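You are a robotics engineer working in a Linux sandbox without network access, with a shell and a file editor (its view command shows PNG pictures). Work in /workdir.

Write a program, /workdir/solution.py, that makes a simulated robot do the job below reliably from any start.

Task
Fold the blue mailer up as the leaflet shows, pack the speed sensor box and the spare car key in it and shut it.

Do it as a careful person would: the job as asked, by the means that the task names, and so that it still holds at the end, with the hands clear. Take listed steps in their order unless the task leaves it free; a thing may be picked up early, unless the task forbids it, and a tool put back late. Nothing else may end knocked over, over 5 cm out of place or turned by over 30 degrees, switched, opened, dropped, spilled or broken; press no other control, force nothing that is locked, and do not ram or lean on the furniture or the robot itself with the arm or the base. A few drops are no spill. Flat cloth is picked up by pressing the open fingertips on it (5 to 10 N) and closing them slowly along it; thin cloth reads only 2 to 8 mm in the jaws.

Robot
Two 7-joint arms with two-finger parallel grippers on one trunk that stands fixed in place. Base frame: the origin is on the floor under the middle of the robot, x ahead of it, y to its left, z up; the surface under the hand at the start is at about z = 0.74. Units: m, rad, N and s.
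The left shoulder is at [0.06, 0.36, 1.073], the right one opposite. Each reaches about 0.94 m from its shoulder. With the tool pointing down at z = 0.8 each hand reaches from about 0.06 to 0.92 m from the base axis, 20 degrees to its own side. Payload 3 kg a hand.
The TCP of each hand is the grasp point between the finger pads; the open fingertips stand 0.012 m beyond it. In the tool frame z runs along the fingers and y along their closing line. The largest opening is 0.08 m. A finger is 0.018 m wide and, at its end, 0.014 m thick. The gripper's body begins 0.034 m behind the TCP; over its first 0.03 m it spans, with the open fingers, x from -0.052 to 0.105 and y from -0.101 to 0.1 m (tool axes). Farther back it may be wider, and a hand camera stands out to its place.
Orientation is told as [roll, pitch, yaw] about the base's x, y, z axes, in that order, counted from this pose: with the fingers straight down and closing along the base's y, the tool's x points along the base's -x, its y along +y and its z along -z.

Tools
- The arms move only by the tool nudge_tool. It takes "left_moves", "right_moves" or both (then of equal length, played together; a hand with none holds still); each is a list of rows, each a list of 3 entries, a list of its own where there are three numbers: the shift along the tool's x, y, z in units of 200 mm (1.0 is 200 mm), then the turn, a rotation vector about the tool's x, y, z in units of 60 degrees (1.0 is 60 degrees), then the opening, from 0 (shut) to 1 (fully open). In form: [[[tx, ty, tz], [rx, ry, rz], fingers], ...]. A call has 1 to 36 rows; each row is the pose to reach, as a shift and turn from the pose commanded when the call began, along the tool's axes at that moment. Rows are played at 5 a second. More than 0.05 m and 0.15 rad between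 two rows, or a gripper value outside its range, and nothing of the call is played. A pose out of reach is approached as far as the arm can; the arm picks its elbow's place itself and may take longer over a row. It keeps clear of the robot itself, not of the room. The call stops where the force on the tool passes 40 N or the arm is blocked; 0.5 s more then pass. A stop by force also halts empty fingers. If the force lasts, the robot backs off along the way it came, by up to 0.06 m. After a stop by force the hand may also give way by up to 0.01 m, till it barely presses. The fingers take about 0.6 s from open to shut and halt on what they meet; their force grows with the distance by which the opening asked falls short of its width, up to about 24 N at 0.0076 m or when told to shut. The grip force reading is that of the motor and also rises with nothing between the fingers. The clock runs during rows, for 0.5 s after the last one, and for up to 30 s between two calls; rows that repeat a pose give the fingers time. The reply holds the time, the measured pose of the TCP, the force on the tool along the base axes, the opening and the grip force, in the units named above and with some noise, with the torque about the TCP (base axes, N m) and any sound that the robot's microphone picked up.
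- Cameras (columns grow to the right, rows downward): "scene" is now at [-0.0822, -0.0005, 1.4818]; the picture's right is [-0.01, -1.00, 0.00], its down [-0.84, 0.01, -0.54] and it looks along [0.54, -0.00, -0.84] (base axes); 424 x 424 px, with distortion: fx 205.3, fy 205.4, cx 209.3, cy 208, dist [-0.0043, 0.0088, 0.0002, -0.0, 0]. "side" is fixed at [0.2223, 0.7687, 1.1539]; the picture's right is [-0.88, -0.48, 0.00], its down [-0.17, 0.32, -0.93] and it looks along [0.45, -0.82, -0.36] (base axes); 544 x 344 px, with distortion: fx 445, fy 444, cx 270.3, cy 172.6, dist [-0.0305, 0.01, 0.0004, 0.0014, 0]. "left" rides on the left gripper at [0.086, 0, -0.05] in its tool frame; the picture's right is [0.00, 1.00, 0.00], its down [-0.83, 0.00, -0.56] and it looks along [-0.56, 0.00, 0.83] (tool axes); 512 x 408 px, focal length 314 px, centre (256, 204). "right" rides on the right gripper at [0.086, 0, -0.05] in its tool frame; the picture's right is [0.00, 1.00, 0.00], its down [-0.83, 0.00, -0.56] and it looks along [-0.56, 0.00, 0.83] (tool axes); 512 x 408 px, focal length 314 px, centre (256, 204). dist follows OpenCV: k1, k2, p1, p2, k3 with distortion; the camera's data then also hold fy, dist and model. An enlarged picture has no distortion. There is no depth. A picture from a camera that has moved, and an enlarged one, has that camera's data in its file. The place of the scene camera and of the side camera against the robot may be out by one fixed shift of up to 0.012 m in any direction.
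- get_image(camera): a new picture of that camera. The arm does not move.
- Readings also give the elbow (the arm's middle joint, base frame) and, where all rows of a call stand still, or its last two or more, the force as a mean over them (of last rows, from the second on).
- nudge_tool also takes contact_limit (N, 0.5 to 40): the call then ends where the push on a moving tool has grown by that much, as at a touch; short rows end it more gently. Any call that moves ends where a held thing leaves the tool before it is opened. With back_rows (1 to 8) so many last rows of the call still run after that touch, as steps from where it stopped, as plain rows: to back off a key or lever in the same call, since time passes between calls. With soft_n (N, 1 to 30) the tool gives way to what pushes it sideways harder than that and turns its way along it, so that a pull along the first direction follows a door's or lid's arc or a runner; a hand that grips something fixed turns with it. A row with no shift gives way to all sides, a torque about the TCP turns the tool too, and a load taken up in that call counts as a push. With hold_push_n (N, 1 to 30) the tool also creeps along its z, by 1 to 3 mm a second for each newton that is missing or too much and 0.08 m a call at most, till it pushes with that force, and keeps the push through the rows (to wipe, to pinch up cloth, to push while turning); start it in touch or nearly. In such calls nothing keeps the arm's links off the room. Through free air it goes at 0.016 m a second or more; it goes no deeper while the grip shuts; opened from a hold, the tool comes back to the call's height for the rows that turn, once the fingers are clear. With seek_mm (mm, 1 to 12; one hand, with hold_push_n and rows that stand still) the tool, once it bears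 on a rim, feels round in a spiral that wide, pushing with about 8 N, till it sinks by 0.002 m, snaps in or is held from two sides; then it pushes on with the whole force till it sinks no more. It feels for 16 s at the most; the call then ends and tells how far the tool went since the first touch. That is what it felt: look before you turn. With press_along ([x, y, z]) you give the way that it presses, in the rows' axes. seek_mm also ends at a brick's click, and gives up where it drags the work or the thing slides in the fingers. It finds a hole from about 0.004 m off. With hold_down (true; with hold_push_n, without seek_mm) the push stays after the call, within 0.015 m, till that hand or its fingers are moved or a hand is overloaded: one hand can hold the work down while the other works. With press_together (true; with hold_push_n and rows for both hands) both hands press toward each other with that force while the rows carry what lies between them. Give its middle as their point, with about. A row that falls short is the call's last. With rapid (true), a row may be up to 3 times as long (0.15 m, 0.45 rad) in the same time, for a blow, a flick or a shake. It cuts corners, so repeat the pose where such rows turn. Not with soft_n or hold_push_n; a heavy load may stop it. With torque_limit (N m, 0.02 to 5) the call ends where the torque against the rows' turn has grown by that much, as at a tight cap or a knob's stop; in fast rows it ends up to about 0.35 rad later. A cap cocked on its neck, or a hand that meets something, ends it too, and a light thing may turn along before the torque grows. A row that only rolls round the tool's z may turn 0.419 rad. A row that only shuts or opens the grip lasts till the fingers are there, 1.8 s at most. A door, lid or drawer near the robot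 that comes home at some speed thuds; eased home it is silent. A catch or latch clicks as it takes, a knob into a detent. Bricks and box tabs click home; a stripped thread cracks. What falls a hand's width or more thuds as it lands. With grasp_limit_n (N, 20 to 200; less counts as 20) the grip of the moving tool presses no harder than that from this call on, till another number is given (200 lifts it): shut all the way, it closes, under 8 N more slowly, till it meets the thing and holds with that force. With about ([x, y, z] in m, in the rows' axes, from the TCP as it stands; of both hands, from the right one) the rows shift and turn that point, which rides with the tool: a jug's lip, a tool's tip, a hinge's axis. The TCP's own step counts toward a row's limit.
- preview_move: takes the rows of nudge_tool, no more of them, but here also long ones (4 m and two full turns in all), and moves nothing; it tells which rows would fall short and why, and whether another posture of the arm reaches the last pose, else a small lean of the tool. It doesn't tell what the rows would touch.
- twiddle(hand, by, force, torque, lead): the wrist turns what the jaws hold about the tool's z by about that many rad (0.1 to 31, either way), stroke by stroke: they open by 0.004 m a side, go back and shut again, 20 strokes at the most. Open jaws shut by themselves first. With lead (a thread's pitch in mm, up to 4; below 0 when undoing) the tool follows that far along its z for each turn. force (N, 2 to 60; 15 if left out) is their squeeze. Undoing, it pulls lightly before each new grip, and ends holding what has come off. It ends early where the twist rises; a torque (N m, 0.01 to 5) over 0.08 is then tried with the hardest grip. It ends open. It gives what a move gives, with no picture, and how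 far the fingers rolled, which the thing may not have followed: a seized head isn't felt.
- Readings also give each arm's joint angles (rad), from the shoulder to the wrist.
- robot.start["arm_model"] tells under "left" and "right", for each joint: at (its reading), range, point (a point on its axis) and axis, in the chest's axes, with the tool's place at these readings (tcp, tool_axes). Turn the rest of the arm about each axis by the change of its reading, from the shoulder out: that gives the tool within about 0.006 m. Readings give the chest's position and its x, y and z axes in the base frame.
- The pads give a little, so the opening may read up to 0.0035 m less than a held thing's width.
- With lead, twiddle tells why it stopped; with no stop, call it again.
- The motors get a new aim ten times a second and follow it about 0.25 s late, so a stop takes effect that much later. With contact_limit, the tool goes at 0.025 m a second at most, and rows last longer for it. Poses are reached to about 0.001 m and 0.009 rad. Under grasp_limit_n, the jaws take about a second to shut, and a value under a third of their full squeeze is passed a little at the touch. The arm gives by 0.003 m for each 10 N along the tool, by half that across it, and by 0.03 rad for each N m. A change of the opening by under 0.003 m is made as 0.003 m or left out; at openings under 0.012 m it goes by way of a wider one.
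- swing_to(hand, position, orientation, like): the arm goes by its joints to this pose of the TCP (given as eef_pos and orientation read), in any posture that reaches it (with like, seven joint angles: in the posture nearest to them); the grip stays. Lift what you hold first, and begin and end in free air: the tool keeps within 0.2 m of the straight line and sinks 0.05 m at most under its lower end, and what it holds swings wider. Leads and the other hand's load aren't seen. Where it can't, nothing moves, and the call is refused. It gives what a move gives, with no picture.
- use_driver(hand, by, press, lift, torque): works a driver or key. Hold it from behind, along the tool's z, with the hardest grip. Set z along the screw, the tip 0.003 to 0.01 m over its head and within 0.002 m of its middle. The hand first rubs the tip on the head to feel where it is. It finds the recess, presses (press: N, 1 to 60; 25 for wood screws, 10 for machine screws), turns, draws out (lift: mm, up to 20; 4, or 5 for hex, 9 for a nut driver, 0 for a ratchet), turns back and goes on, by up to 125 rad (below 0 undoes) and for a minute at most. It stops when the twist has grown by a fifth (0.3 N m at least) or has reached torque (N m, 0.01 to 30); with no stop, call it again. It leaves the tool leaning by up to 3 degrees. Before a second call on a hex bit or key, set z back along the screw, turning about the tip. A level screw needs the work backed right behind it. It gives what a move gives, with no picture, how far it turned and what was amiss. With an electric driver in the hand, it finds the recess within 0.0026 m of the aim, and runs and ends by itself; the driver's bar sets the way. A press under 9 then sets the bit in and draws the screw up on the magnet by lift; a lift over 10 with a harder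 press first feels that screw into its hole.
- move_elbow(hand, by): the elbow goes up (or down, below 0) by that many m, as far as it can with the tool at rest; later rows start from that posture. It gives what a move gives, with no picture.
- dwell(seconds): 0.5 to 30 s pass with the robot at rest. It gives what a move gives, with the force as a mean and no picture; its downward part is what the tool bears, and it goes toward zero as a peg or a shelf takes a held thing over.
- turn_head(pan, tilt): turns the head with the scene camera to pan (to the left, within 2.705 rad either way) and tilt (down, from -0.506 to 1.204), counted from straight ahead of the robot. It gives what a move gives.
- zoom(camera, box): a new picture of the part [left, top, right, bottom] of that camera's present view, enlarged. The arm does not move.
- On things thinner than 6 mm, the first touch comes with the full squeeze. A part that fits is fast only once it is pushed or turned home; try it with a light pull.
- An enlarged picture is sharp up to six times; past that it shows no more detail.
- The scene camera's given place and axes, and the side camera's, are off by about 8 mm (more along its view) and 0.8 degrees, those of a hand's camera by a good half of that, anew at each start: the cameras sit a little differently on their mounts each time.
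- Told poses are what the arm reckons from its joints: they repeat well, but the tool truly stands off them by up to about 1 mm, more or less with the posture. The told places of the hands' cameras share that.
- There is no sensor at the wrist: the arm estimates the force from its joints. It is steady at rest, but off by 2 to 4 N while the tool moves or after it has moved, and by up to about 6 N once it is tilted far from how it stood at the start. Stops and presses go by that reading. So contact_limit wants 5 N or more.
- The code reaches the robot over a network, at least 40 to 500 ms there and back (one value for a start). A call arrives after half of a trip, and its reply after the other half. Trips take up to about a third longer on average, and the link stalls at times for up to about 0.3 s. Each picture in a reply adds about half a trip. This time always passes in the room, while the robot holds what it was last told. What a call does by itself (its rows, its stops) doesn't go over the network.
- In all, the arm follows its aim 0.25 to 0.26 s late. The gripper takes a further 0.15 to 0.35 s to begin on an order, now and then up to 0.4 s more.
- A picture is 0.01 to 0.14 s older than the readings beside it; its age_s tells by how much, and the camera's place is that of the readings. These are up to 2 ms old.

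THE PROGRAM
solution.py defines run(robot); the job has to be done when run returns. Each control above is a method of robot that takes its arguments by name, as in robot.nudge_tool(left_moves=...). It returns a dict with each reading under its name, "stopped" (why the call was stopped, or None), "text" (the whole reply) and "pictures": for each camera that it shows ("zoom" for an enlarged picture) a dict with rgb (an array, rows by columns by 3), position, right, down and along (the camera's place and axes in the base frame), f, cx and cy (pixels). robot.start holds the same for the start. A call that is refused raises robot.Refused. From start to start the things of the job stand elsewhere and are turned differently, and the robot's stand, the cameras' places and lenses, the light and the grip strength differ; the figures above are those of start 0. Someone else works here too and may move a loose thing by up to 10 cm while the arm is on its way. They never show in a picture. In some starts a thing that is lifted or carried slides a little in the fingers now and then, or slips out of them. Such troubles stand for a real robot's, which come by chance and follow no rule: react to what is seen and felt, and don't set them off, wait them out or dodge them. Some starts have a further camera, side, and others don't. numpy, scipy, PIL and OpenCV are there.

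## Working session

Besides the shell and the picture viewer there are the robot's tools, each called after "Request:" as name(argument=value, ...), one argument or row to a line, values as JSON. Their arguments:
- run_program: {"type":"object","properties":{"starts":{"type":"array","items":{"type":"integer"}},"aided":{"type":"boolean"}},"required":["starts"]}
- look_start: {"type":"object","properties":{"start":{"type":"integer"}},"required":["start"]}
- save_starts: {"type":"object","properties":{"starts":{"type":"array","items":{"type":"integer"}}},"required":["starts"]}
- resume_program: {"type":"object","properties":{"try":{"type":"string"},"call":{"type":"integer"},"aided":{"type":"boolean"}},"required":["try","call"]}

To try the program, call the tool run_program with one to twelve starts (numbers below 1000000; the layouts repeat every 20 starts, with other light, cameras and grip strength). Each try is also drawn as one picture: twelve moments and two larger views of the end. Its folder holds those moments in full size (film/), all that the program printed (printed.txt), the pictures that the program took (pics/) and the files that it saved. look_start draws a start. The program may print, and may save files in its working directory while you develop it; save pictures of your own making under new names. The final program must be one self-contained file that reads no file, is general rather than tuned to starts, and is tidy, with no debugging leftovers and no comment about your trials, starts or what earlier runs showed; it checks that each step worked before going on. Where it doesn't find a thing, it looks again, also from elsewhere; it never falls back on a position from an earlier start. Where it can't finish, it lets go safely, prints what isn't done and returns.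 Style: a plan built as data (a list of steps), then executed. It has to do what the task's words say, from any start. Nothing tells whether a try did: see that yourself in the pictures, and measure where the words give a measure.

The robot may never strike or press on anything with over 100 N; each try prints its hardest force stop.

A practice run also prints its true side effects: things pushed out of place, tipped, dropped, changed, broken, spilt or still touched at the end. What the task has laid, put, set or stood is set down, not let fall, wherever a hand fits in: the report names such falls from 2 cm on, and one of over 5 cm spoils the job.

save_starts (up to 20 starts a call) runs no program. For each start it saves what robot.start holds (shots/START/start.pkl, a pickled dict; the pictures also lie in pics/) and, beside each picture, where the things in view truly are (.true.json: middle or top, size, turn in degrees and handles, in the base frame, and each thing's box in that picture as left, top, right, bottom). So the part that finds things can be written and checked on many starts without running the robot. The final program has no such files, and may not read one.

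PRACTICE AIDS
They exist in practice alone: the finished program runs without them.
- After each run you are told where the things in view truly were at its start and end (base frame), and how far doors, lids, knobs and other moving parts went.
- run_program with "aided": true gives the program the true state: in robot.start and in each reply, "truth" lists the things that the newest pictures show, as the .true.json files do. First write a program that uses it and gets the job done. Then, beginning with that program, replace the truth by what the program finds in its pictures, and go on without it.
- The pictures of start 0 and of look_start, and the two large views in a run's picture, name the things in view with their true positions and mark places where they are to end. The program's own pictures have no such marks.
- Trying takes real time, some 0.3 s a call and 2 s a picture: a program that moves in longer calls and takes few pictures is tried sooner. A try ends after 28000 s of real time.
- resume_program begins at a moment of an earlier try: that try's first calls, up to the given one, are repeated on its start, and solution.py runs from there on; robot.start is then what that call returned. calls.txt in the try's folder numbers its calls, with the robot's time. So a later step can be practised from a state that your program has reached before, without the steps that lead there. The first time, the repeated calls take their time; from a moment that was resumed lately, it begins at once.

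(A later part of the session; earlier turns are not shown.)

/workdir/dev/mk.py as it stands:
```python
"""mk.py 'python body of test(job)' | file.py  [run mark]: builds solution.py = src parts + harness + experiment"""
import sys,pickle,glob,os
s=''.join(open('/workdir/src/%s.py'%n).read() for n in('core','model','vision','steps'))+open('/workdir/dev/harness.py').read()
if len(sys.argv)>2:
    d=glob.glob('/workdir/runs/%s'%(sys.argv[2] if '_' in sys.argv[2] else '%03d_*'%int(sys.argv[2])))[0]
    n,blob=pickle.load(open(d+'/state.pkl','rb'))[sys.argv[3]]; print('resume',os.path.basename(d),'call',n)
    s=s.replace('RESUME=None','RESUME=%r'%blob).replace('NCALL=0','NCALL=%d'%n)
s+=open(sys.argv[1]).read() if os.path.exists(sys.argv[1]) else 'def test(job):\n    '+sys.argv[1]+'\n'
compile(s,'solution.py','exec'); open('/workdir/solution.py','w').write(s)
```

```bash
cd /workdir && sed -n 1,360p src/steps.py
```

```text
# ---------------------------------------------------------------- the work
class Job:
    """The steps of the job and what is known of the mailer.

    Poses are written for the left hand working on the left side while the right one
    helps; side -1 mirrors them."""

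    def __init__(self, robot):
        self.robot = robot
        self.rig = Rig(robot)
        self.errors = {name: np.zeros(6) for name in ("scene", *HAND.values())}
        self.scene = None                 # a whole view of the scene camera
        self.backdrop = None              # a view of the table and its blue parts that aren't the mailer
        self.edge = None                  # x of the table's front edge
        self.site = None                  # x, y and heading of the mailer
        self.folds = {}                   # angles of the creases that have been worked
        self.locked = set()               # creases that can't move any more
        self.anchor = None                # the site as the helping hand holds it
        self.held = None                  # the wall that it holds, and the working side
        self.load = None                  # the hand that carries an item, the item and the grip's height

    # -- looking

    def scene_view(self, x, y, z, radius):
        """An enlarged view of the scene camera round a point."""
        point, size = vec(x, y, z), len(self.scene.blue)
        half = np.clip(radius * self.scene.picture["f"] / np.linalg.norm(point - self.scene.eye), size / 12 + 1, size / 2)
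        corner = np.clip(self.scene.project(point) - half, 0, size - 2 * half)
        box = [int(value) for value in (*corner, *(corner.astype(int) + int(2 * half)))]
        picture = self.robot.zoom(camera="scene", box=box)["pictures"]["zoom"]
        view = View(picture, self.errors["scene"], self.rig.limbs())
        if self.backdrop:
            view.leave_out(*self.backdrop)
        return view

    def hand_view(self, side):
        """The view of a hand's camera, without the part that shows its fingers."""
        picture = self.robot.get_image(camera=HAND[side])["pictures"][HAND[side]]
        return View(picture, self.errors[HAND[side]], rows=int(picture["cy"] + 0.24 * picture["f"]))

    def view_from(self, side, x, y, yaw):
        """Takes a hand's camera to where it has that point of the table in the middle of its view."""
        self.rig.move(side, pose(*spot(vec(x, y, yaw), (-110, 0)), 300, yaw=yaw, gap=80))
        return self.hand_view(side)

    def locate(self, folds, headings):
        """Searches the whole table for the mailer."""
        view = self.scene_view(600, 0, 0, 480)
        site = fit_mailer(view, search_mailer(view, folds, headings), folds, {})[0]
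        return site, view

    def mailer_view(self):
        flat = self.folds.get("back", 0) < 60
        return self.scene_view(*spot(self.site, (50 if flat else 20, 0)), 40 if flat else 70, 255 if flat else 235)

    def look(self, doubtful=()):
        """Measures the site and the folds; those named may have any angle."""
        loose = {name: () for name in self.folds if name not in self.locked}
        loose.update({name: span(-20, 120, 5) for name in doubtful})
        for again in (False, True):
            if again:
                self.site = self.locate(self.folds, self.site[2] + span(-48, 48, 6))[0]
            view = self.mailer_view()
            site, folds = fit_mailer(view, self.site, self.folds, loose)
            if mismatch(view, draw_mailer(view, site, folds)) < 0.02:
                self.site, self.folds = site, folds
                return
        raise Trouble("the mailer does not look as it should")

    def confirm(self):
        """A last look, with the hands near, whether the mailer still stands where it was seen."""
        view = self.mailer_view()
        if mismatch(view, draw_mailer(view, self.site, self.folds)) > 0.02:
            raise Trouble("the mailer has moved")

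    def amiss(self, folds):
        """Looks, and names the folds that are out of their ranges."""
        self.look(folds)
        return [f"the {name} stands at {self.folds[name]:.0f} degrees"
                for name, (least, most) in folds.items() if not least <= self.folds[name] <= most]

    def check(self, folds):
        if folds and (faults := self.amiss(folds)):
            raise Trouble(", ".join(faults))

    def look_inside(self, side):
        """A view into the box from above."""
        self.work(side, pose(-30, 260, 260, yaw=-45, gap=80))
        view = self.view_from(side, *self.site[:2], -side * 90)
        self.work(side, pose(-30, 260, 260, yaw=-45, gap=80))
        self.rest(side)
        return view

    def packed(self, item, site):
        """The corners of an item in the mailer's frame if it lies in the box, else None."""
        if site is None or (abs(within(self.site, site)) > (50, 80)).any():
            return None
        length, width = item.size[:2]
        return np.array([within(self.site, spot(site, corner)) for corner in rect(-length / 2, length / 2, -width / 2, width / 2)])

    def find(self, item):
        """The site of an item; it is searched with the scene camera, then with those of the hands."""
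        first = 1 if item is SENSOR else -1
        for close in (False, True):
            for side in (first, -first):
                if close:
                    view = self.view_from(side, self.edge + 200, side * 300, 0)
                    self.rest(side)
                else:
                    view = self.scene_view(self.edge + 200, side * 250, 0, 330)
                site = find_item(view, item, self.edge)
                if site is not None:
                    return site
        raise Trouble(f"the {item.name} is not to be seen")

    def survey(self):
        """Finds the blank and the table's edge, and learns from the blank how the cameras sit."""
        def aside(side):
            return [pose(330, side * 540, 280, gap=80)]

        self.errors = {name: np.zeros(6) for name in self.errors}
        self.rig.move_both({side: aside(side) for side in HAND})
        for side in HAND:
            self.rig.home(side, elbow_out=0)
        self.robot.turn_head(pan=0.0, tilt=0.85)
        self.scene = View(self.robot.get_image(camera="scene")["pictures"]["scene"])
        self.site, table = self.locate({}, range(0, 360, 6))
        middle = spot(self.site, CENTROID)
        views = {name: [] for name in self.errors}
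        views["scene"].append(self.scene_view(*middle, 0, 280))
        for side, name in HAND.items():
            views[name] += [self.view_from(side, *middle, side * yaw) for yaw in (10, -100)]
            self.rig.move(side, *aside(side))
        views["scene"].append(self.scene_view(*middle, 0, 280))
        sites = {name: search_mailer(own[0], {}, self.site[2] + span(-3, 3, 1)) for name, own in views.items()}
        self.site, self.errors = calibrate(views, sites)
        for view in (self.scene, table):
            view.correct(self.errors["scene"])
        self.edge = find_edge(table)
        self.backdrop = table, other_blue(table, self.site)

    # -- moving about the mailer

    def work(self, side, *legs, carrying=False):
        self.rig.move(side, *legs_at(self.site, side, legs), carrying=carrying)

    def help(self, side, *legs, carrying=False):
        self.rig.move(-side, *legs_at(self.anchor if self.held else self.site, side, legs), carrying=carrying)

    def both(self, side, work, help):
        self.rig.move_both({side: legs_at(self.site, side, work),
                            -side: legs_at(self.anchor if self.held else self.site, side, help)})

    def rest(self, *sides):
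        """Takes free hands to their places beside the mailer, out of the scene camera's way."""
        self.rig.move_both({side: [pose(self.edge + 100, side * 360, 210, gap=40)] for side in sides})
        for side in sides:
            self.rig.home(side)

    def lean_on(self, side, p, force):
        """The helping hand comes down on the card at pose p and holds it to the table."""
        self.help(side, shifted(p, z=25), 60, shifted(p, z=5), 4, shifted(p, z=-force / STIFFNESS))

    def lift_off(self, hand, height):
        p = self.rig.aim[hand]
        self.rig.move(hand, 40, shifted(p, z=12), 220, shifted(p, z=height))

    def hold_front(self, side):
        """The helping hand takes the front wall and stands it upright."""
        if self.held == ("front", side):
            return
        self.let_go()
        grip = on_front_wall(self.folds["front"], 40)
        self.help(side, pose(-40, -240, 190, yaw=45, gap=40), shifted(grip, z=60))
        self.confirm()
        self.help(side, 80, grip, shifted(grip, gap=0))
        self.grasped("front", side, 0.3, 6)
        self.stand_front(side)

    def upright(self):
        """The angle for the front wall; till it is locked, it leans out enough for the side walls to pass its ears."""
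        return 90 if self.locked else 88

    def stand_front(self, side):
        self.folds["front"] = self.upright()
        upright = on_front_wall(self.upright(), 0)
        self.help(side, 40, shifted(upright, z=1), 7.5, shifted(upright, z=-3))

    def hold_side(self, side):
        """The helping hand takes the side wall on its own side; its body backs the lid."""
        if self.held == ("side", side):
            return
        self.let_go()
        self.help(side, shifted(SIDE_GRIP, y=-70, back=110), shifted(SIDE_GRIP, back=60))
        self.confirm()
        self.help(side, 80, SIDE_GRIP, shifted(SIDE_GRIP, gap=0), 7.5, shifted(SIDE_GRIP, z=-2, gap=0))
        self.grasped("side", side, 2, 14)

    def grasped(self, wall, side, least, most):
        self.held, self.anchor = (wall, side), self.site.copy()
        if not least < self.rig.gap(-side) < most:
            raise Trouble(f"the {wall} wall is not between the fingers")

    def let_go(self):
        """The helping hand, if it holds a wall, leaves it."""
        if not self.held:
            return
        wall, side = self.held
        if wall == "front":
            free = on_front_wall(90 if self.locked else 85, 40)
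            self.help(side, 20, shifted(free, gap=0), free, 220, shifted(free, z=70), pose(-60, -220, 190, yaw=45, gap=40))
        else:
            self.help(side, shifted(SIDE_GRIP, gap=0), SIDE_GRIP, 120, shifted(SIDE_GRIP, back=60), 220, pose(-60, -240, 190))
        self.held = None
        self.rest(-side)
        self.look()

    def draw_to(self, side, y):
        """The helping hand draws the mailer by its front wall to where both arms work well."""
        self.hold_front(side)
        lifted = shifted(on_front_wall(88 if self.locked else 83, 0), z=2)
        goal = vec(np.clip(600, self.edge + 95, self.edge + 180), y, 0)
        self.help(side, 60, lifted)
        self.site = self.anchor = goal
        self.help(side, 80, lifted, carrying=True)
        self.stand_front(side)
        self.look()
        if apart(self.site, goal) > 20:
            raise Trouble("the mailer did not come along")

    def withdraw(self):
        """After trouble, both hands let go and leave the work; an item that is still held is laid aside."""
        holder = self.held and -self.held[1]
        self.held = None
        for side in sorted(HAND, key=lambda side: side == holder):
            p = self.rig.aim[side]
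            if self.load and self.load[0] == side and self.rig.gap(side) > 20:
                self.rig.move(side, 60, shifted(p, z=max(150 - p[2], 0) * (abs(p[1]) < 200)), carrying=True)
                self.lay_aside()
                continue
            gap = self.rig.gap(side) + 12 * (p[6] < 35)
            clear = shifted(p, back=60, gap=gap)
            self.rig.move(side, shifted(p, gap=gap))
            for speed, q in ((60, clear), (150, pose(min(clear[0], 770), clear[1] + side * 60, 250, yaw=p[5] / 2, gap=gap))):
                with suppress(OutOfReach):
                    self.rig.move(side, speed, q)
            self.rest(side)
        self.load = None

    # -- making room

    def pick(self, item, site, grip_at, width):
        """Takes an item just off the table, with the grip that grip_at gives for its site and the hand."""
        side = 1 if site[1] > self.site[1] else -1
        self.rest(side)
        for _ in range(4):
            self.rig.move(side, shifted(grip_at(site, side), z=130))
            seen = find_item(self.hand_view(side), item, self.edge)
            if seen is None:
                self.rest(side)
                site = self.find(item)
                continue
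            moved, site = np.linalg.norm(seen[:2] - site[:2]) > 15, seen
            if not moved:
                break
        else:
            raise Trouble(f"the {item.name} does not lie still")
        grip = grip_at(site, side)
        self.rig.move(side, shifted(grip, z=35), 40, grip, shifted(grip, gap=0))
        self.rig.move(side, 40, shifted(grip, z=10, gap=0), carrying=True)
        if not width - 7 < self.rig.gap(side) < width + 3:
            raise Trouble(f"the {item.name} is not between the fingers")
        self.load = side, item, grip[2]
        return side

    def put_aside(self, item):
        def across(site, side):
            return pose(*site[:2], 4, yaw=wrap(site[2] + side * 30, 180) - side * 30, gap=70)

        self.pick(item, self.find(item), across, item.size[1])
        self.lay_aside()

    def lay_aside(self):
        """Lays the item that is held where neither the blank nor the hands will come."""
        side, item, height = self.load
        x, yaw = (210, 0) if item is SENSOR else (90, 90)
        down = pose(self.edge + x, side * 440, height, yaw=-side * yaw)
        self.rig.move(side, 150, shifted(down, z=max(self.rig.aim[side][2] - height, 10)), 80, shifted(down, z=10),
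                      20, shifted(down, z=0.5), carrying=True)
        self.load = None
        self.rig.move(side, shifted(down, gap=80), 120, shifted(down, z=40, gap=80), 220, shifted(down, z=130, gap=80))
        seen = find_item(self.hand_view(side), item, self.edge)
        self.rest(side)
        if seen is None or np.linalg.norm(seen[:2] - down[:2]) > 50:
            raise Trouble(f"the {item.name} does not lie aside")

    def place_blank(self, slack=1):
        """Slides the blank till its front wall hangs over the table's edge and its lid points away."""
        goal = vec(self.edge + 45, -10, 0)
        self.rest(*HAND)
        for _ in range(6):
            self.look()
            if (abs(vec(*(self.site - goal)[:2], wrap(self.site[2]))) < slack * vec(8, 15, 3)).all():
                return
            self.slide_toward(goal)
            self.rest(*HAND)
        raise Trouble("the blank does not come to the table's edge")

    def slide_toward(self, goal):
        """One stroke with the shut fingers of both hands in opposite inner corners of the blank."""
        def pin(site, side, slack, z=1.1):
            c, s = abs(cos(site[2])), abs(sin(site[2]))
            corner = vec(diagonal * (56 + 6 * c + 9 * s + slack), 135 + 6 * s + 9 * c + slack)
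            return pose(*spot(site, side * np.sign(cos(site[2] - 23 * diagonal)) * corner), z)

        def hub(angle):
            return vec(min(self.edge + 160, 610) - CENTROID[0] * cos(angle), goal[1], angle)

        heading = wrap(self.site[2])
        start = vec(*self.site[:2], heading)
        strokes = []
        for diagonal in (1, -1):
            slant = wrap(heading - 23 * diagonal, 180)
            if abs(slant) <= 70 and all(in_reach(side, pin(start, side, 20)) for side in HAND):
                strokes.append((abs(end := np.clip(0, heading - slant - 70, heading - slant + 70)), end, diagonal))
        if not strokes:
            self.pull_nearer()
            return
        _, end, diagonal = min(strokes)
        self.rig.move_both({side: [pin(start, side, 20, 60)] for side in HAND})
        self.look()
        if apart(self.site, start) > 10:
            return
        stations = [start, *map(hub, span(heading, end, 6))] + ([] if end else [goal])
        route = [site for first, last in zip(stations, stations[1:])
                 for site in np.linspace(first, last, int(apart(first, last) / 12) + 2)[1:]]
        self.rig.move_both({side: [100, pin(start, side, 20, 7), 10, pin(start, side, 20), 30, pin(start, side, 2.5),
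                                   220, *(pin(site, side, 2.5) for site in route), 5, pin(route[-1], side, 0),
                                   40, pin(route[-1], side, 8), 220, pin(route[-1], side, 8, 60)] for side in HAND})
        self.site = route[-1]

    def pull_nearer(self):
        """Where the blank's corners are out of reach, a hand presses on its middle and drags it."""
        middle = spot(self.site, CENTROID)
        side = 1 if middle[1] > 0 else -1
        press = shifted(touching(vec(*middle, CARD), Z, lean=(-15, 0)), z=-10 / STIFFNESS)
        end = vec(max(self.edge + 80, middle[0] - 120), 0, *press[2:])
        self.rig.move(side, shifted(press, z=60), 60, shifted(press, z=8), 7.5, press, 40, end, shifted(end, z=15), 220, shifted(end, z=80))

    # -- folding

    def raise_back(self):
        """One hand rocks the blank on the table's edge; the other gets under the lid and lifts the back wall by it."""
        def fork(u, v, z, lean=68):
            return pose(u, v, z, lean=(0, lean), gap=80, point=(0, 40, 0))

        def under(angle, r=187):
            off = 11 + 3 * cos(angle)
            return fork(HALF_DEPTH + r * cos(angle) + off * sin(angle), 52 - min(angle, 90) / 18,
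```

```bash
cd /workdir && sed -n 361,720p src/steps.py; cat dev/harness.py
```

```text
                        1.5 + r * sin(angle) - off * cos(angle), np.interp(angle, (25, 55), (68, 50)))

        self.place_blank(slack=1.3)
        overhang = 103 - (self.site[0] - self.edge)
        tip = pose(-103, -40, 10, lean=(-10, 0))
        hold = touching(vec(-10, 0, CARD), Z, lean=(-25, 0), gap=80)
        self.both(1, [fork(238, 130, 90), fork(238, 100, 47)], [shifted(tip, z=30)])
        self.confirm()
        self.help(1, 60, tip, 15, shifted(tip, z=-7 - 0.31 * overhang))
        self.work(1, 80, fork(238, 52, 47), fork(238, 52, 50))
        self.help(1, 15, tip, 220, shifted(tip, z=50), shifted(hold, z=55))
        self.lean_on(1, hold, 18)
        self.work(1, 120, *map(under, span(22, 105, 8)), 160, *map(under, span(105, 38, 10)), 220, shifted(under(38), y=100))
        self.lift_off(-1, 50)
        self.rest(*HAND)

    def fold_front(self):
        """The front wall is taken from below and bent well past upright, so that it springs back to near there."""
        def under(angle, r=48):
            return pose(-HALF_DEPTH - r * cos(angle) - 3 * sin(angle), 55, 1.5 + r * sin(angle) - 3 * cos(angle),
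                        lean=(-35, 0), gap=80, point=(-8, -47, -1))

        self.place_blank(slack=1.8)
        self.rig.home(1, elbow_out=0)
        hold = touching(vec(5, -40, CARD), Z, lean=(12, 0), gap=70)
        self.both(1, [pose(0, 220, 140, gap=80), pose(-70, 170, 100, lean=(-15, 0), gap=80)], [shifted(hold, z=40)])
        self.confirm()
        self.lean_on(1, hold, 26)
        self.work(1, shifted(under(-12), x=-35, z=50), 100, shifted(under(-12), x=-30), under(-12),
                  50, *map(under, span(-12, 139, 8)))
        self.rig.wait(5)
        self.work(1, 90, *map(under, span(139, 60, 10)), 220, shifted(under(60), x=-15, z=40), pose(-70, 180, 130, gap=80))
        self.lift_off(-1, 110)
        self.rest(*HAND)

    def fold_back(self):
        def over(angle, r=200):
            lean = np.interp(angle, (95, 135), (0, 32)), np.interp(angle, (45, 80), (30, 0))
            return behind({"back": angle}, "back", HALF_DEPTH + r, 40, lean=lean)

        self.rig.home(1, elbow_out=0.7)
        hold = touching(vec(0, -175, CARD), Z, lean=(0, -15), yaw=90, gap=70)
        self.help(1, shifted(hold, z=100))
        self.confirm()
        self.lean_on(1, hold, 25)
        angle = self.folds["back"]
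        start = shifted(over(angle - 12), x=10)
        self.work(1, pose(start[0] - 60, 200, 260), shifted(start, y=15, z=75), start,
                  120, *map(over, span(angle, 140, 8)), over(137, 50), 20, *[over(a, 50) for a in span(145, 160, 5)])
        self.rig.wait(5)
        self.work(1, 40, over(130, 50), 160, over(130), *map(over, span(130, 70, 8)),
                  220, shifted(over(70), z=55), pose(60, 200, 260))
        self.lift_off(-1, 100)
        self.rest(*HAND)

    def fold_ears(self, side):
        def front(angle):
            lean, yaw, u, v = blend((20, 0, 75.5, 118.7), (35, -20, 85.5, 114.7), (angle - 60) / 60)
            return behind({"front": 88, "left front ear": angle}, "left front ear", -u, v, lean=(0, lean), yaw=yaw)

        def back(angle):
            *lean, yaw, u = blend((15, 39, 65, 87.5), (18, 75, 104, 89.5), (angle - 20) / 90)
            wall = np.interp(angle, (-35, -5, 90, 150), (max(self.folds["back"], 66), 91, 88, 75))
            return behind({"back": wall, "left back ear": angle}, "left back ear", u,
                          np.interp(angle, (90, 140), (118.7, 106.7)), lean=lean, yaw=yaw, gap=80, finger=-1)

        self.hold_front(side)
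        self.work(side, shifted(front(-20), y=40, z=70), shifted(front(-20), z=45), front(-20), 60, *map(front, span(-20, 160, 10)))
        self.rig.wait(5)
        self.work(side, 100, *map(front, span(160, 60, 15)), 220, shifted(front(60), y=40, z=40),
                  shifted(back(-35), y=50, z=20), 120, back(-35), 60, *map(back, span(-35, 160, 10)))
        self.rig.wait(5)
        self.work(side, 100, *map(back, span(160, 60, 15)), 220, shifted(back(60), y=60, z=40))
        self.rest(side)

    def stand_back(self, side):
        """Pushes the back wall upright again, so that its ears stay under the side walls' tops."""
        def over(angle):
            return behind({"back": angle}, "back", HALF_DEPTH + 200, 40)

        self.hold_front(side)
        start = min(self.folds["back"] - 8, 70)
        self.work(side, pose(130, 200, 270), shifted(over(start), z=65), over(start), 80, *map(over, span(start, 91, 8)),
                  40, over(84), 220, shifted(over(84), x=10, z=50), pose(60, 200, 260))
        self.rest(side)

    def fold_side(self, side):
        outer, top, inner = (f"{HAND[side]} {part}" for part in ("outer", "top", "inner"))
        pinched_before = top in self.folds
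        self.hold_front(side)
        self.rig.home(side, elbow_out=0.7)
        if self.folds.get(outer, 0) < 25:
            self.folds[outer] = 0
            self.raise_side(side)
        if self.folds[outer] < 80:
            self.roll_side(side)
        else:
            self.work(side, pose(-20, 220, 170, gap=30), pose(-4, 85, 90, gap=30), 60, pose(-4, 85, 23, gap=30))
        folded = dict.fromkeys(("front", outer, top, inner, HAND[side] + " front ear", HAND[side] + " back ear"), 90)
        self.folds.update(folded, back=89)
        clicked = self.lock_side(side)
        self.rest(side)
        self.check({outer: (82, 98)})
        if not clicked and not pinched_before:
            raise Trouble("the tab did not click into its slot")
        self.folds.update(folded, back=89)
        self.locked.update(folded, ["back"] if self.locked else [])

    def raise_side(self, side):
        """The helper tips the mailer a little, so that a finger gets under the side wall and lifts it."""
        def under(angle):
            return behind({"left outer": angle}, "left inner", -20, 200, lean=(0, 50), gap=80, finger=1)

        low = pose(-20, 200, 25, lean=(0, 50), gap=80, point=(0, 40, 0))
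        level = on_front_wall(self.upright(), 0)
        self.work(side, pose(20, 260, 130, lean=(0, 40), gap=80))
        self.both(side, [shifted(low, y=45, z=50), shifted(low, y=40)], [40, level, swung(level, X, 8, (0, -130, 0))])
        self.work(side, 100, low)
        self.help(side, 40, shifted(level, z=1), 7.5, shifted(level, z=-3))
        self.work(side, 100, *map(under, span(16, 90, 8)), 150, *map(under, span(90, 40, 12)), shifted(under(40), y=100))

    def roll_side(self, side):
        """Rolls the side wall up, over the ears and down inside."""
        def chain(t):
            return {"left outer": min(t, 91), "left top": np.clip(t - 91, 0, 90), "left inner": np.clip(t - 181, 0, 89)}

        def roll(t):
            lean = np.interp(t, (181, 250), (22, 0))
            hand = dict(lean=(0, lean), finger=-1)
            shut = behind(chain(max(t, 181)), "left inner", -4, 196, **hand)
            return behind(chain(t), "left inner", -4, 196, gap=(92 - shut[1]) / cos(lean), **hand)

        self.work(side, shifted(roll(35), y=45), 100, roll(35), 60, *map(roll, span(35, 95, 10)))
        self.help(side, 20, shifted(on_front_wall(90, 0), z=-3))
        self.folds["front"] = 90
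        self.work(side, 60, *map(roll, span(95, 250, 10)))

    def lock_side(self, side):
        """Pinches the double wall lightly and presses its top down till the tab clicks into the floor."""
        def pinch(gap, z=23):
            return pose(-4, 90.5 - gap / 2, z, gap=gap)

        self.work(side, 30, pinch(20))
        clicks = self.rig.clicks
        for gap in (10, 10.4, 9.6, 10, 10.8, 9.2, 10):
            self.work(side, 30, pinch(16), pinch(16), *[pinch(gap)] * 4, 6, pinch(gap, 14), 15, pinch(gap))
            if self.rig.clicks > clicks:
                break
        self.work(side, 30, pose(-4, 85, 23, gap=30), 120, pose(-4, 85, 90, gap=30), 220, pose(-20, 220, 170, gap=30))
        return self.rig.clicks > clicks

    # -- packing

    def fetch(self, item, grip_at, width):
        """Picks an item up for packing and gives the hand; gives None if it lies in the box already."""
        self.let_go()
        site = self.find(item)
        if self.packed(item, site) is not None:
            return None
        if abs(site[1] - self.site[1]) < 240:
            side = 1 if site[1] > self.site[1] else -1
            self.draw_to(side, site[1] - side * 240)
            self.let_go()
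            self.put_aside(item)
            self.draw_to(side, 0)
            self.let_go()
            site = self.find(item)
        return self.pick(item, site, grip_at, width)

    def pack_sensor(self):
        """The hand can't reach the floor, so the sensor box goes in slanted, one corner first."""
        def by_its_end(site, side):
            yaw = wrap(site[2], 180)
            return pose(*spot(vec(*site[:2], yaw), (-38, 0)), 8, yaw=yaw, gap=65)

        if side := self.fetch(SENSOR, by_its_end, 40):
            level = pose(0, 38, -2, yaw=-90)
            slant = turn(Z, -26.5) @ turn(X, 31) @ turn(Y, -37)
            down = pose_of(vec(-2, -8, 46.5) + slant @ level[:3], slant @ axes(level), -120, 0)
            self.work(side, 150, pose(-40, 300, 18, yaw=-90), carrying=True)
            self.confirm()
            self.work(side, 150, pose(-55, 210, 90, yaw=-90), pose(-67, 165, 92, yaw=-90), pose(-67, 70, 92, yaw=-90), shifted(down, x=-25, z=72),
                      80, shifted(down, x=-3, z=55), shifted(down, z=20), 20, shifted(down, z=5), 7.5, down, carrying=True)
            self.load = None
            self.work(side, shifted(down, gap=48), shifted(down, gap=48), 25, shifted(down, back=20, gap=48),
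                      150, shifted(down, back=90, gap=48), 220, pose(-20, 230, 190, yaw=-60, gap=48))
        self.sensor_corners()

    def sensor_corners(self):
        view = self.look_inside(1)
        self.look()
        corners = self.packed(SENSOR, find_item(view, SENSOR, self.edge))
        if corners is None:
            raise Trouble(f"the {SENSOR.name} is not in the mailer")
        return corners

    def settle_sensor(self, side):
        """Tilts the box, so that the sensor box slides to the back wall and leaves room for the key."""
        level = on_front_wall(90, 0)
        self.hold_front(side)
        tilts = [swung(level, Y, angle, (53, 0, 0)) for angle in span(3, 46, 8)]
        self.help(side, 60, *tilts, *tilts[-1:] * 4, *tilts[::-1], 10, level, carrying=True)
        self.let_go()
        if self.sensor_corners()[:, 0].min() < -6:
            raise Trouble(f"the {SENSOR.name} leaves no room")

    def pack_key(self):
        def by_its_ends(site, side):
            return pose(*site[:2], 4, yaw=wrap(site[2] + 90, 180), gap=80)

        down = pose(-23, 0, 19.5)
        if side := self.fetch(KEY, by_its_ends, 68):
            self.work(side, 150, pose(-30, 270, 14), carrying=True)
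            self.confirm()
            self.work(side, 150, pose(-30, 200, 80), pose(-25, 0, 80), 80, shifted(down, z=15), 15, down, carrying=True)
            self.load = None
            self.work(side, shifted(down, gap=80), shifted(down, gap=80), 100, shifted(down, x=-5, z=80, gap=80),
                      220, pose(-30, 230, 150, gap=80))
        view = self.look_inside(-1)
        drawing = draw_block(view, vec(*spot(self.site, down[:2]), self.site[2] + 90), KEY.size)
        if (drawing * view.foreign).sum() < 0.6 * drawing.sum() and self.packed(KEY, find_item(view, KEY, self.edge)) is None:
            raise Trouble(f"the {KEY.name} is not in the mailer")

    # -- shutting

    def fold_wing(self, side, hold):
        def stroke(angle):
            *lean, u = blend((23, 51, 172), (-43, 25, 176), (angle - 30) / 130)
            return behind({"back": 90, "left wing": angle}, "left wing", u, 117, lean=lean)

        hold(self, side)
        self.rig.home(side, elbow_out=0)
        self.work(side, pose(40, 240, 150, lean=(15, 40)), shifted(stroke(-20), x=8, y=60), shifted(stroke(-20), x=8),
                  60, *map(stroke, span(-10, 168, 10)))
        self.rig.wait(5)
        self.work(side, 100, *map(stroke, span(168, 70, 12)), 220, shifted(stroke(70), y=70))
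        self.rest(side)

    def fold_flap(self, side):
        def stroke(angle):
            return behind({"back": 90, "lid": 5, "flap": angle}, "flap", 254, 30, lean=(20, 20))

        self.hold_side(side)
        self.work(side, shifted(stroke(-25), x=10, y=150, z=10), shifted(stroke(-25), x=10), 60, *map(stroke, span(-15, 105, 10)))
        self.rig.wait(5)
        self.work(side, 100, *map(stroke, span(105, 40, 12)), 220, shifted(stroke(40), z=30), shifted(stroke(40), y=120, z=30))
        self.rest(side)

    def shut(self, side):
        """One finger folds the flap under while the other swings the lid down; the helper backs the box."""
        def astride(lid, flap):
            folds = {"back": 90, "lid": lid, "flap": flap}
            hand = dict(lean=(np.interp(lid, (0, 50), (24, -7)), 0), yaw=-90)
            reach = np.interp(lid, (50, 75), (246, 225))
            near, far = behind(folds, "flap", reach, -15, finger=-1, **hand), behind(folds, "lid", 200, -15, finger=1, **hand)
            normal = panel_frames(folds)["lid"][0][:, 2]
            gap = (far - near)[:3] @ normal / (axes(near)[:, 1] @ normal) + np.interp(flap, (50, 100), (24, 0))
            return behind(folds, "flap", reach, -15, finger=-1, gap=gap, **hand)

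        self.let_go()
        lid, flap = self.folds["lid"] + 5, self.folds["flap"] - 15
        stop = touching(vec(52, -70, 42), X, lean=(22, -36), yaw=90)
        over = pose(-38, -15, 68.5, yaw=-90, gap=64)
        tuck = [] if lid > 75 else [
            astride(lid, flap), 30, *(astride(lid, angle) for angle in span(flap, 115, 9)),
            40, *(astride(angle, 115) for angle in span(lid, 62, 5)), 30, astride(68, 112), astride(74, 107),
            pose(-27, -15, 68.5, lean=(-2, 0), yaw=-90, gap=42)]
        self.both(side, [pose(20, 160, 260, yaw=-90, gap=40), shifted((tuck or [over])[0], z=45)],
                  [pose(40, -220, 120, lean=(10, -30), yaw=90), shifted(stop, x=20, y=-70, z=10)])
        self.confirm()
        self.help(side, shifted(stop, x=15), 40, stop)
        self.work(side, 80, *tuck, over, 7.5, shifted(over, z=-14))
        self.rig.wait(6)
        self.work(side, 40, shifted(over, z=15), 220, shifted(over, z=90), pose(0, 220, 200, yaw=-45, gap=70))
        self.help(side, 60, shifted(stop, x=15), 220, shifted(stop, x=20, y=-70, z=10), pose(0, -240, 200, yaw=45))
        self.rest(*HAND)
        self.check_lid(side)

    def check_lid(self, side):
        """Only a view from the side shows whether the lid is all the way down."""
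        self.look(("lid", "flap"))
        if self.folds["lid"] > 70:
            self.work(side, pose(0, 155, 205, lean=(0, 28), yaw=-90, gap=80))
            view = self.hand_view(side)
            self.rest(side)
            self.folds = fit_mailer(view, self.site, {**self.folds, "lid": 90, "flap": 90}, {"lid": span(70, 90, 2)})[1]
        if self.folds["lid"] < 86:
            raise Trouble(f"the lid stands at {self.folds['lid']:.0f} degrees")


# A step: what it does, how, with which arguments, and the range in which it has to leave each fold.
Step = namedtuple("Step", "aim action arguments folds", defaults=((), {}))
PLAN = [
    Step("find the blank", Job.survey),
    Step("lay the speed sensor box aside", Job.put_aside, (SENSOR,)),
    Step("lay the spare car key aside", Job.put_aside, (KEY,)),
    Step("slide the blank to the table's edge", Job.place_blank),
    Step("raise the back wall", Job.raise_back, (), {"back": (30, 100)}),
    Step("fold up the front wall", Job.fold_front, (), {"front": (65, 100)}),
    Step("fold up the back wall", Job.fold_back, (), {"back": (78, 105), "left back ear": (-30, 15), "right back ear": (-30, 15)}),
    Step("draw the mailer onto the table", Job.draw_to, (1, 0)),
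    Step("fold in the left ears", Job.fold_ears, (1,), {"back": (55, 100), "left front ear": (78, 115), "left back ear": (78, 115)}),
    Step("fold in the right ears", Job.fold_ears, (-1,), {"back": (55, 100), "right front ear": (78, 115), "right back ear": (78, 115)}),
    Step("stand the back wall upright", Job.stand_back, (-1,), {"back": (85, 96)}),
    Step("fold over and lock the right wall", Job.fold_side, (-1,)),
    Step("fold over and lock the left wall", Job.fold_side, (1,)),
    Step("pack the speed sensor box", Job.pack_sensor),
    Step("settle it at the back wall", Job.settle_sensor, (1,)),
    Step("pack the spare car key", Job.pack_key),
    Step("fold in the lid's left wing", Job.fold_wing, (1, Job.hold_front), {"lid": (-10, 15), "left wing": (85, 115)}),
    Step("fold in the lid's right wing", Job.fold_wing, (-1, Job.hold_side), {"right wing": (85, 115)}),
    Step("fold the tuck flap", Job.fold_flap, (-1,), {"flap": (40, 80)}),
    Step("shut the lid and tuck the flap in", Job.shut, (-1,)),
]
ATTEMPTS = 4


def carry_out(job, step):
    """Tries a step till it has worked, a few times at most; tells whether it has."""
    troubles = Trouble, job.robot.Refused
    for attempt in range(ATTEMPTS):
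        try:
            if attempt and job.edge and not job.amiss(step.folds) and step.folds:
                return True
            step.action(job, *step.arguments)
            job.check(step.folds)
            return True
        except troubles as trouble:
            print(f"Trouble at '{step.aim}': {trouble}")
        for _ in range(3):
            with suppress(*troubles):
                job.withdraw()
                break
    return False


def run(robot):
    job = Job(robot)
    for index, step in enumerate(PLAN):
        if not carry_out(job, step):
            print("Not done:", "; ".join(rest.aim for rest in PLAN[index:]))
            return
    print("The mailer is folded, packed and shut.")


# ---------------- dev harness
import pickle,time,traceback
np.set_printoptions(precision=1,suppress=True,linewidth=200)
RESUME=None
NCALL=0
NOW=[None,'']
TRUTH={}; LOG=[]; MARKS={}
import builtins
QUIET=[False]; DETAIL=open('detail.txt','w')
def print(*a):
    line=' '.join(map(str,a)); DETAIL.write(line+'\n'); DETAIL.flush()
    if not QUIET[0] or line.startswith(('Trouble','HALT','marks','   at','Not done','The mailer')): builtins.print(line)
class Spy:
    def __init__(s,r): s.r=r; s.Refused=r.Refused; s.start=r.start; s.clock=r.start.get('clock',0); s.n=NCALL; s.note(r.start)
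    def note(s,r):
        s.clock=r.get('clock',s.clock); 'left_joint angles' in r and LOG.append(('q',s.n,NOW[1],r['left_joint angles'],r['right_joint angles'],r['left_contact_force'],r['right_contact_force'],r['left_finger_force'],r['right_finger_force'],r['left_opening'],r['right_opening'])); t=r.get('truth')
        if t:
            for x in (t['things'] if isinstance(t,dict) else t): TRUTH[x['name'].replace('blue mailer ','')]=x
    def __getattr__(s,n):
        def f(**k):
            r=getattr(s.r,n)(**k); s.n+=1; s.note(r)
            for l in (r.get('text') or '').splitlines():
                if 'heard' in l or 'out of reach' in l: print('   [%d] %s'%(s.n,l.strip()[:150]))
            if r.get('stopped'): print('   [%d] stopped: %s'%(s.n,r['stopped'][:150]))
            return r
        return f
NAMES={'front':'front wall','back':'back wall','lid':'lid','flap':'tuck flap'}; SHORT={k:k for k in NAMES}
for _s,_n in(('L','left'),('R','right')):
    for _k,_p,_v in(('fear','front ear','front ear'),('bear','back ear','back ear'),('wing','wing','lid wing'),('outer','outer','outer wall'),('top','top','wall top'),('inner','inner','inner wall')): NAMES[_n+' '+_p]=_n+' '+_v; SHORT[_n+' '+_p]=_k+_s
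def true_angles(): return {k:TRUTH[v]['now'] for k,v in NAMES.items() if v in TRUTH}
def true_site():
    m=TRUTH['blue mailer']; return vec(1e3*m['centre'][0],1e3*m['centre'][1],wrap(m['yaw']+90))
def dsite(a,b,per=360): return np.r_[a[:2]-b[:2],wrap(a[2]-b[2],per)]
def tell(job,tag,side=None):
    r=job.rig; s='%s t%.0f n%d '%(tag,job.robot.clock,job.robot.n)
    if TRUTH:
        m=TRUTH['blue mailer']; s+=' '.join('%s %.0f'%(SHORT[k],v) for k,v in true_angles().items() if abs(v)>=2 and k not in job.locked)+' | %.0f %.0f %.0f'%tuple(true_site())+(' tilt%s'%m['tilt'] if m['tilt'] else '')
    else: s+=' '.join('%s %.0f'%(SHORT[k],v) for k,v in job.folds.items() if k not in job.locked)+' | %s'%job.site
    s+=' | j1 %.1f %.1f'%tuple(r.reading[n+'_joint angles'][0] for n in HAND.values())
    for h in ([side] if side else []): s+=' | lag %s F %s gap %.1f'%(r.lag(h),np.round(r.force(h)),r.gap(h))
    print(s)
def items(job,tag):
    m=true_site(); s=tag
    for n in('speed sensor box','spare car key'):
        t=TRUTH[n]; c=turn(Z,-m[2])@(1e3*vec(*t['centre'])-vec(m[0],m[1],740)); s+=' | %s %s yaw %.0f tilt %s'%(n[:5],np.round(c),wrap(t['yaw']-m[2]-90,180),t['tilt'])
    print(s)
def snap(job,name,cam='side',at=(0,0,50),rad=170):
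    c=job.robot.get_image(camera=cam)['pictures'][cam]
    P=(placed(job.site,pose(*at))[:3]+TABLE)/1e3; d=P-c['position']; z=d@c['along']; u=vec(c['cx']+c['f']*(d@c['right'])/z,c['cy']+c['f']*(d@c['down'])/z)
    H,W=c['rgb'].shape[:2]; r=min(rad/1e3*c['f']/z,H/2); rx=r*W/H; x0=np.clip(u[0]-rx,0,W-2*rx); y0=np.clip(u[1]-r,0,H-2*r)
    p=job.robot.zoom(camera=cam,box=[int(b) for b in(x0,y0,x0+2*rx,y0+2*r)])['pictures']['zoom']
    cv2.imwrite(name+'.png',p['rgb'][:,:,::-1])
_init=View.__init__
def _vinit(s,picture,error=np.zeros(6),limbs=(),rows=None):
    limbs=list(limbs); s.args=dict(picture={k:v for k,v in picture.items() if k!='rgb'},png=cv2.imencode('.png',picture['rgb'])[1],error=error,limbs=limbs,rows=rows,truth=dict(TRUTH),step=NOW[1],n=NOW[0].robot.n); _init(s,picture,error,limbs,rows)
View.__init__=_vinit
_fit=fit_mailer
def fit_mailer(view,site,folds,loose):
    out=_fit(view,site,folds,loose); LOG.append(('fit',view.args,site.copy(),dict(folds),loose,out))
    s='   fit mis %.3f'%mismatch(view,draw_mailer(view,*out))
    if TRUTH: a=true_angles(); s+=' err %s '%dsite(out[0],true_site())+' '.join('%s %.0f'%(SHORT[k],out[1][k]-a[k]) for k in loose if k in a)
    print(s); return out
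_find=find_item
def find_item(view,item,edge):
    out=_find(view,item,edge); LOG.append(('item',view.args,tuple(item),edge,out)); t=TRUTH.get(item.name)
    print('   item',item.name[:5],out if out is None or not t else 'err %s'%dsite(out,vec(1e3*t['centre'][0],1e3*t['centre'][1],t['yaw']),180)); return out
_cal=calibrate
def calibrate(views,sites):
    LOG.append(('cal',{k:[v.args for v in w] for k,w in views.items()},sites)); t=time.process_time(); out=_cal(views,sites)
    print('   cal %.1fs'%(time.process_time()-t),dsite(out[0],true_site()) if TRUTH else out[0],*out[1].values()); return out
def mark(job,name):
    MARKS[name]=(job.robot.n,pickle.dumps(dict(aim=job.rig.aim,truth=TRUTH,reading={k:v for k,v in job.rig.reading.items() if k not in('pictures','truth','text','arm_model')},**{k:v for k,v in job.__dict__.items() if k not in('rig','robot','scene')})))
    pickle.dump(MARKS,open('state.pkl','wb'))
def steps(job,first,last=99):
    for i,step in list(enumerate(PLAN))[first:last]:
        mark(job,str(i)); NOW[1]=i
        try: ok=carry_out(job,step)
        finally: tell(job,'== %d %s'%(i,step.action.__name__))
        if not ok: raise Trouble('gave up')
        if i==0: print('   edge %.0f'%job.edge)
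        if TRUTH and 'pack' in step.aim or 'settle' in step.aim and TRUTH: job.robot.get_image(camera='scene'); items(job,'   ')
def run(robot):
    robot=Spy(robot); job=Job(robot); NOW[0]=job
    if RESUME:
        st=pickle.loads(RESUME); job.rig.aim=st.pop('aim'); t=st.pop('truth'); TRUTH.update({**t,**TRUTH}); job.rig.reading={**st.pop('reading'),**{k:v for k,v in robot.start.items() if k!='pictures'}}; job.__dict__.update(st)
        job.scene=View(robot.get_image(camera='scene')['pictures']['scene'],job.errors['scene'])
    try: test(job)
    except Exception as e:
        print('HALT',repr(e)[:200])
        if not isinstance(e,(Trouble,robot.Refused)): traceback.print_exc()
        else: print('   at',[(f.name,f.lineno) for f in traceback.extract_tb(e.__traceback__)][-4:])
        robot.get_image(camera='scene')
        for h in HAND: tell(job,'halt',h)
        if job.site is not None:
            snap(job,'halt_scene','scene',rad=230)
            try: snap(job,'halt_side',rad=230)
            except robot.Refused: pass
    mark(job,'end'); pickle.dump(LOG,open('log.pkl','wb')); print('marks',' '.join('%s:%d'%(k,v[0]) for k,v in MARKS.items()))
def traced(job,cam='side',at=(60,0,30),rad=230,every=1,hands=(1,-1)):
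    """snapshot + truth after every play"""
    play=job.rig.play; k=[0]
    def p(paths,*a,**o):
        r=play(paths,*a,**o); k[0]+=1
        if k[0]%every==0: snap(job,'t%02d'%k[0],cam,at,rad)
        else: job.robot.get_image(camera='scene')
        tell(job,'  t%02d'%k[0],list(paths)[0]); return r
    job.rig.play=p
def chopped(job,rows=6,cam=None,at=(20,0,110),rad=130,when=lambda paths,o:True):
    """truth (and a snapshot) every few rows"""
    play=job.rig.play; k=[0]
    def p(paths,*a,**o):
        n=max(map(len,paths.values()))
        if not when(paths,o): return play(paths,*a,**o)
        for i in range(0,n,rows):
            r=play({s:v[i:i+rows] for s,v in paths.items() if v[i:i+rows]},*a,**o); k[0]+=1
            if cam: snap(job,'t%02d'%k[0],cam,at,rad)
            else: job.robot.get_image(camera='scene')
            tell(job,'  t%02d'%k[0],list(paths)[0])
        return r
    job.rig.play=p
_withdraw=Job.withdraw; NT=[0]
def _w(job):
    NT[0]+=1
    if NT[0]<=6 and job.scene is not None:
        job.robot.get_image(camera='scene')
        for h in HAND: tell(job,'   trouble',h)
        if job.site is not None:
            snap(job,'w%d_scene'%NT[0],'scene',rad=260)
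            try: snap(job,'w%d_side'%NT[0],rad=230)
            except job.robot.Refused: pass
    _withdraw(job)
Job.withdraw=_w
_mis=mismatch
def _confirm(job):
    v=job.mailer_view(); m=mismatch(v,draw_mailer(v,job.site,job.folds)); LOG.append(('confirm',v.args,job.site.copy(),dict(job.folds),m))
    if m>0.006: print('   confirm %.3f'%m)
    if m>0.02: raise Trouble("the mailer has moved")
Job.confirm=_confirm
```

```bash
cd /workdir && cp -r src keep/src_071b && python3 dev/mk.py 'QUIET[0]=True; steps(job,0,20)' && cat dev/rep.py | head -60
```

```text
"""rep.py run: compact report of each start of a run"""
exec(open('/workdir/dev/arms.py').read())
import re,os
for d in sorted(glob.glob('/workdir/runs/%s*'%sys.argv[1])):
    print('##',os.path.basename(d))
    if os.path.exists(d+'/log.pkl'):
        L=pickle.load(open(d+'/log.pkl','rb')); c={}; f={}
        for e in L:
            if e[0]=='q':
                c[e[2]]=min(c.get(e[2],(999,)),clear(np.array(e[3]),np.array(e[4]))); f[e[2]]=max(f.get(e[2],0),np.linalg.norm(e[5]),np.linalg.norm(e[6]))
        print(' clear',' '.join('%s:%d%s'%(k,v[0],v[1][0]+v[2][0]) for k,v in c.items() if v[0]<30),' force',' '.join('%s:%.0f'%kv for kv in f.items() if kv[1]>25))
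        print(' grip',' '.join('%s:%.0f/%.1f'%(k,*max((e[7+h],1e3*e[9+h]) for e in L if e[0]=='q' and e[2]==k for h in(0,1))) for k in(1,2,7,11,13,15) if k in c))
    out=[]
    for l in open(d+'/detail.txt'):
        m=re.match(r'== (\d+) \S+ t(\d+) n\d+ (.*)\| (.*) \| j1',l)
        if m and int(m[1]) in(3,4,5,6,10,12,18,19): out.append('%s[%s%s]'%(m[1],m[3].strip() if int(m[1]) not in(3,) else '',' @'+m[4] if int(m[1]) in(3,6,19) else ''))
        elif l.startswith('    | speed') : last=l.strip()
        elif l.startswith('   fit'):
            m=re.match(r'   fit mis (\S+) err \[(.*)\](.*)',l)
            if m and out:
                e=vec(*m[2].split())
                if float(m[1])>0.012 or abs(e[:2]).max()>3 or abs(e[2])>1.3: out.append('{%s}'%l.strip()[4:60])
        elif l.startswith(('   confirm','   edge')): out.append('{%s}'%l.strip())
    print(' ',' '.join(out))
```

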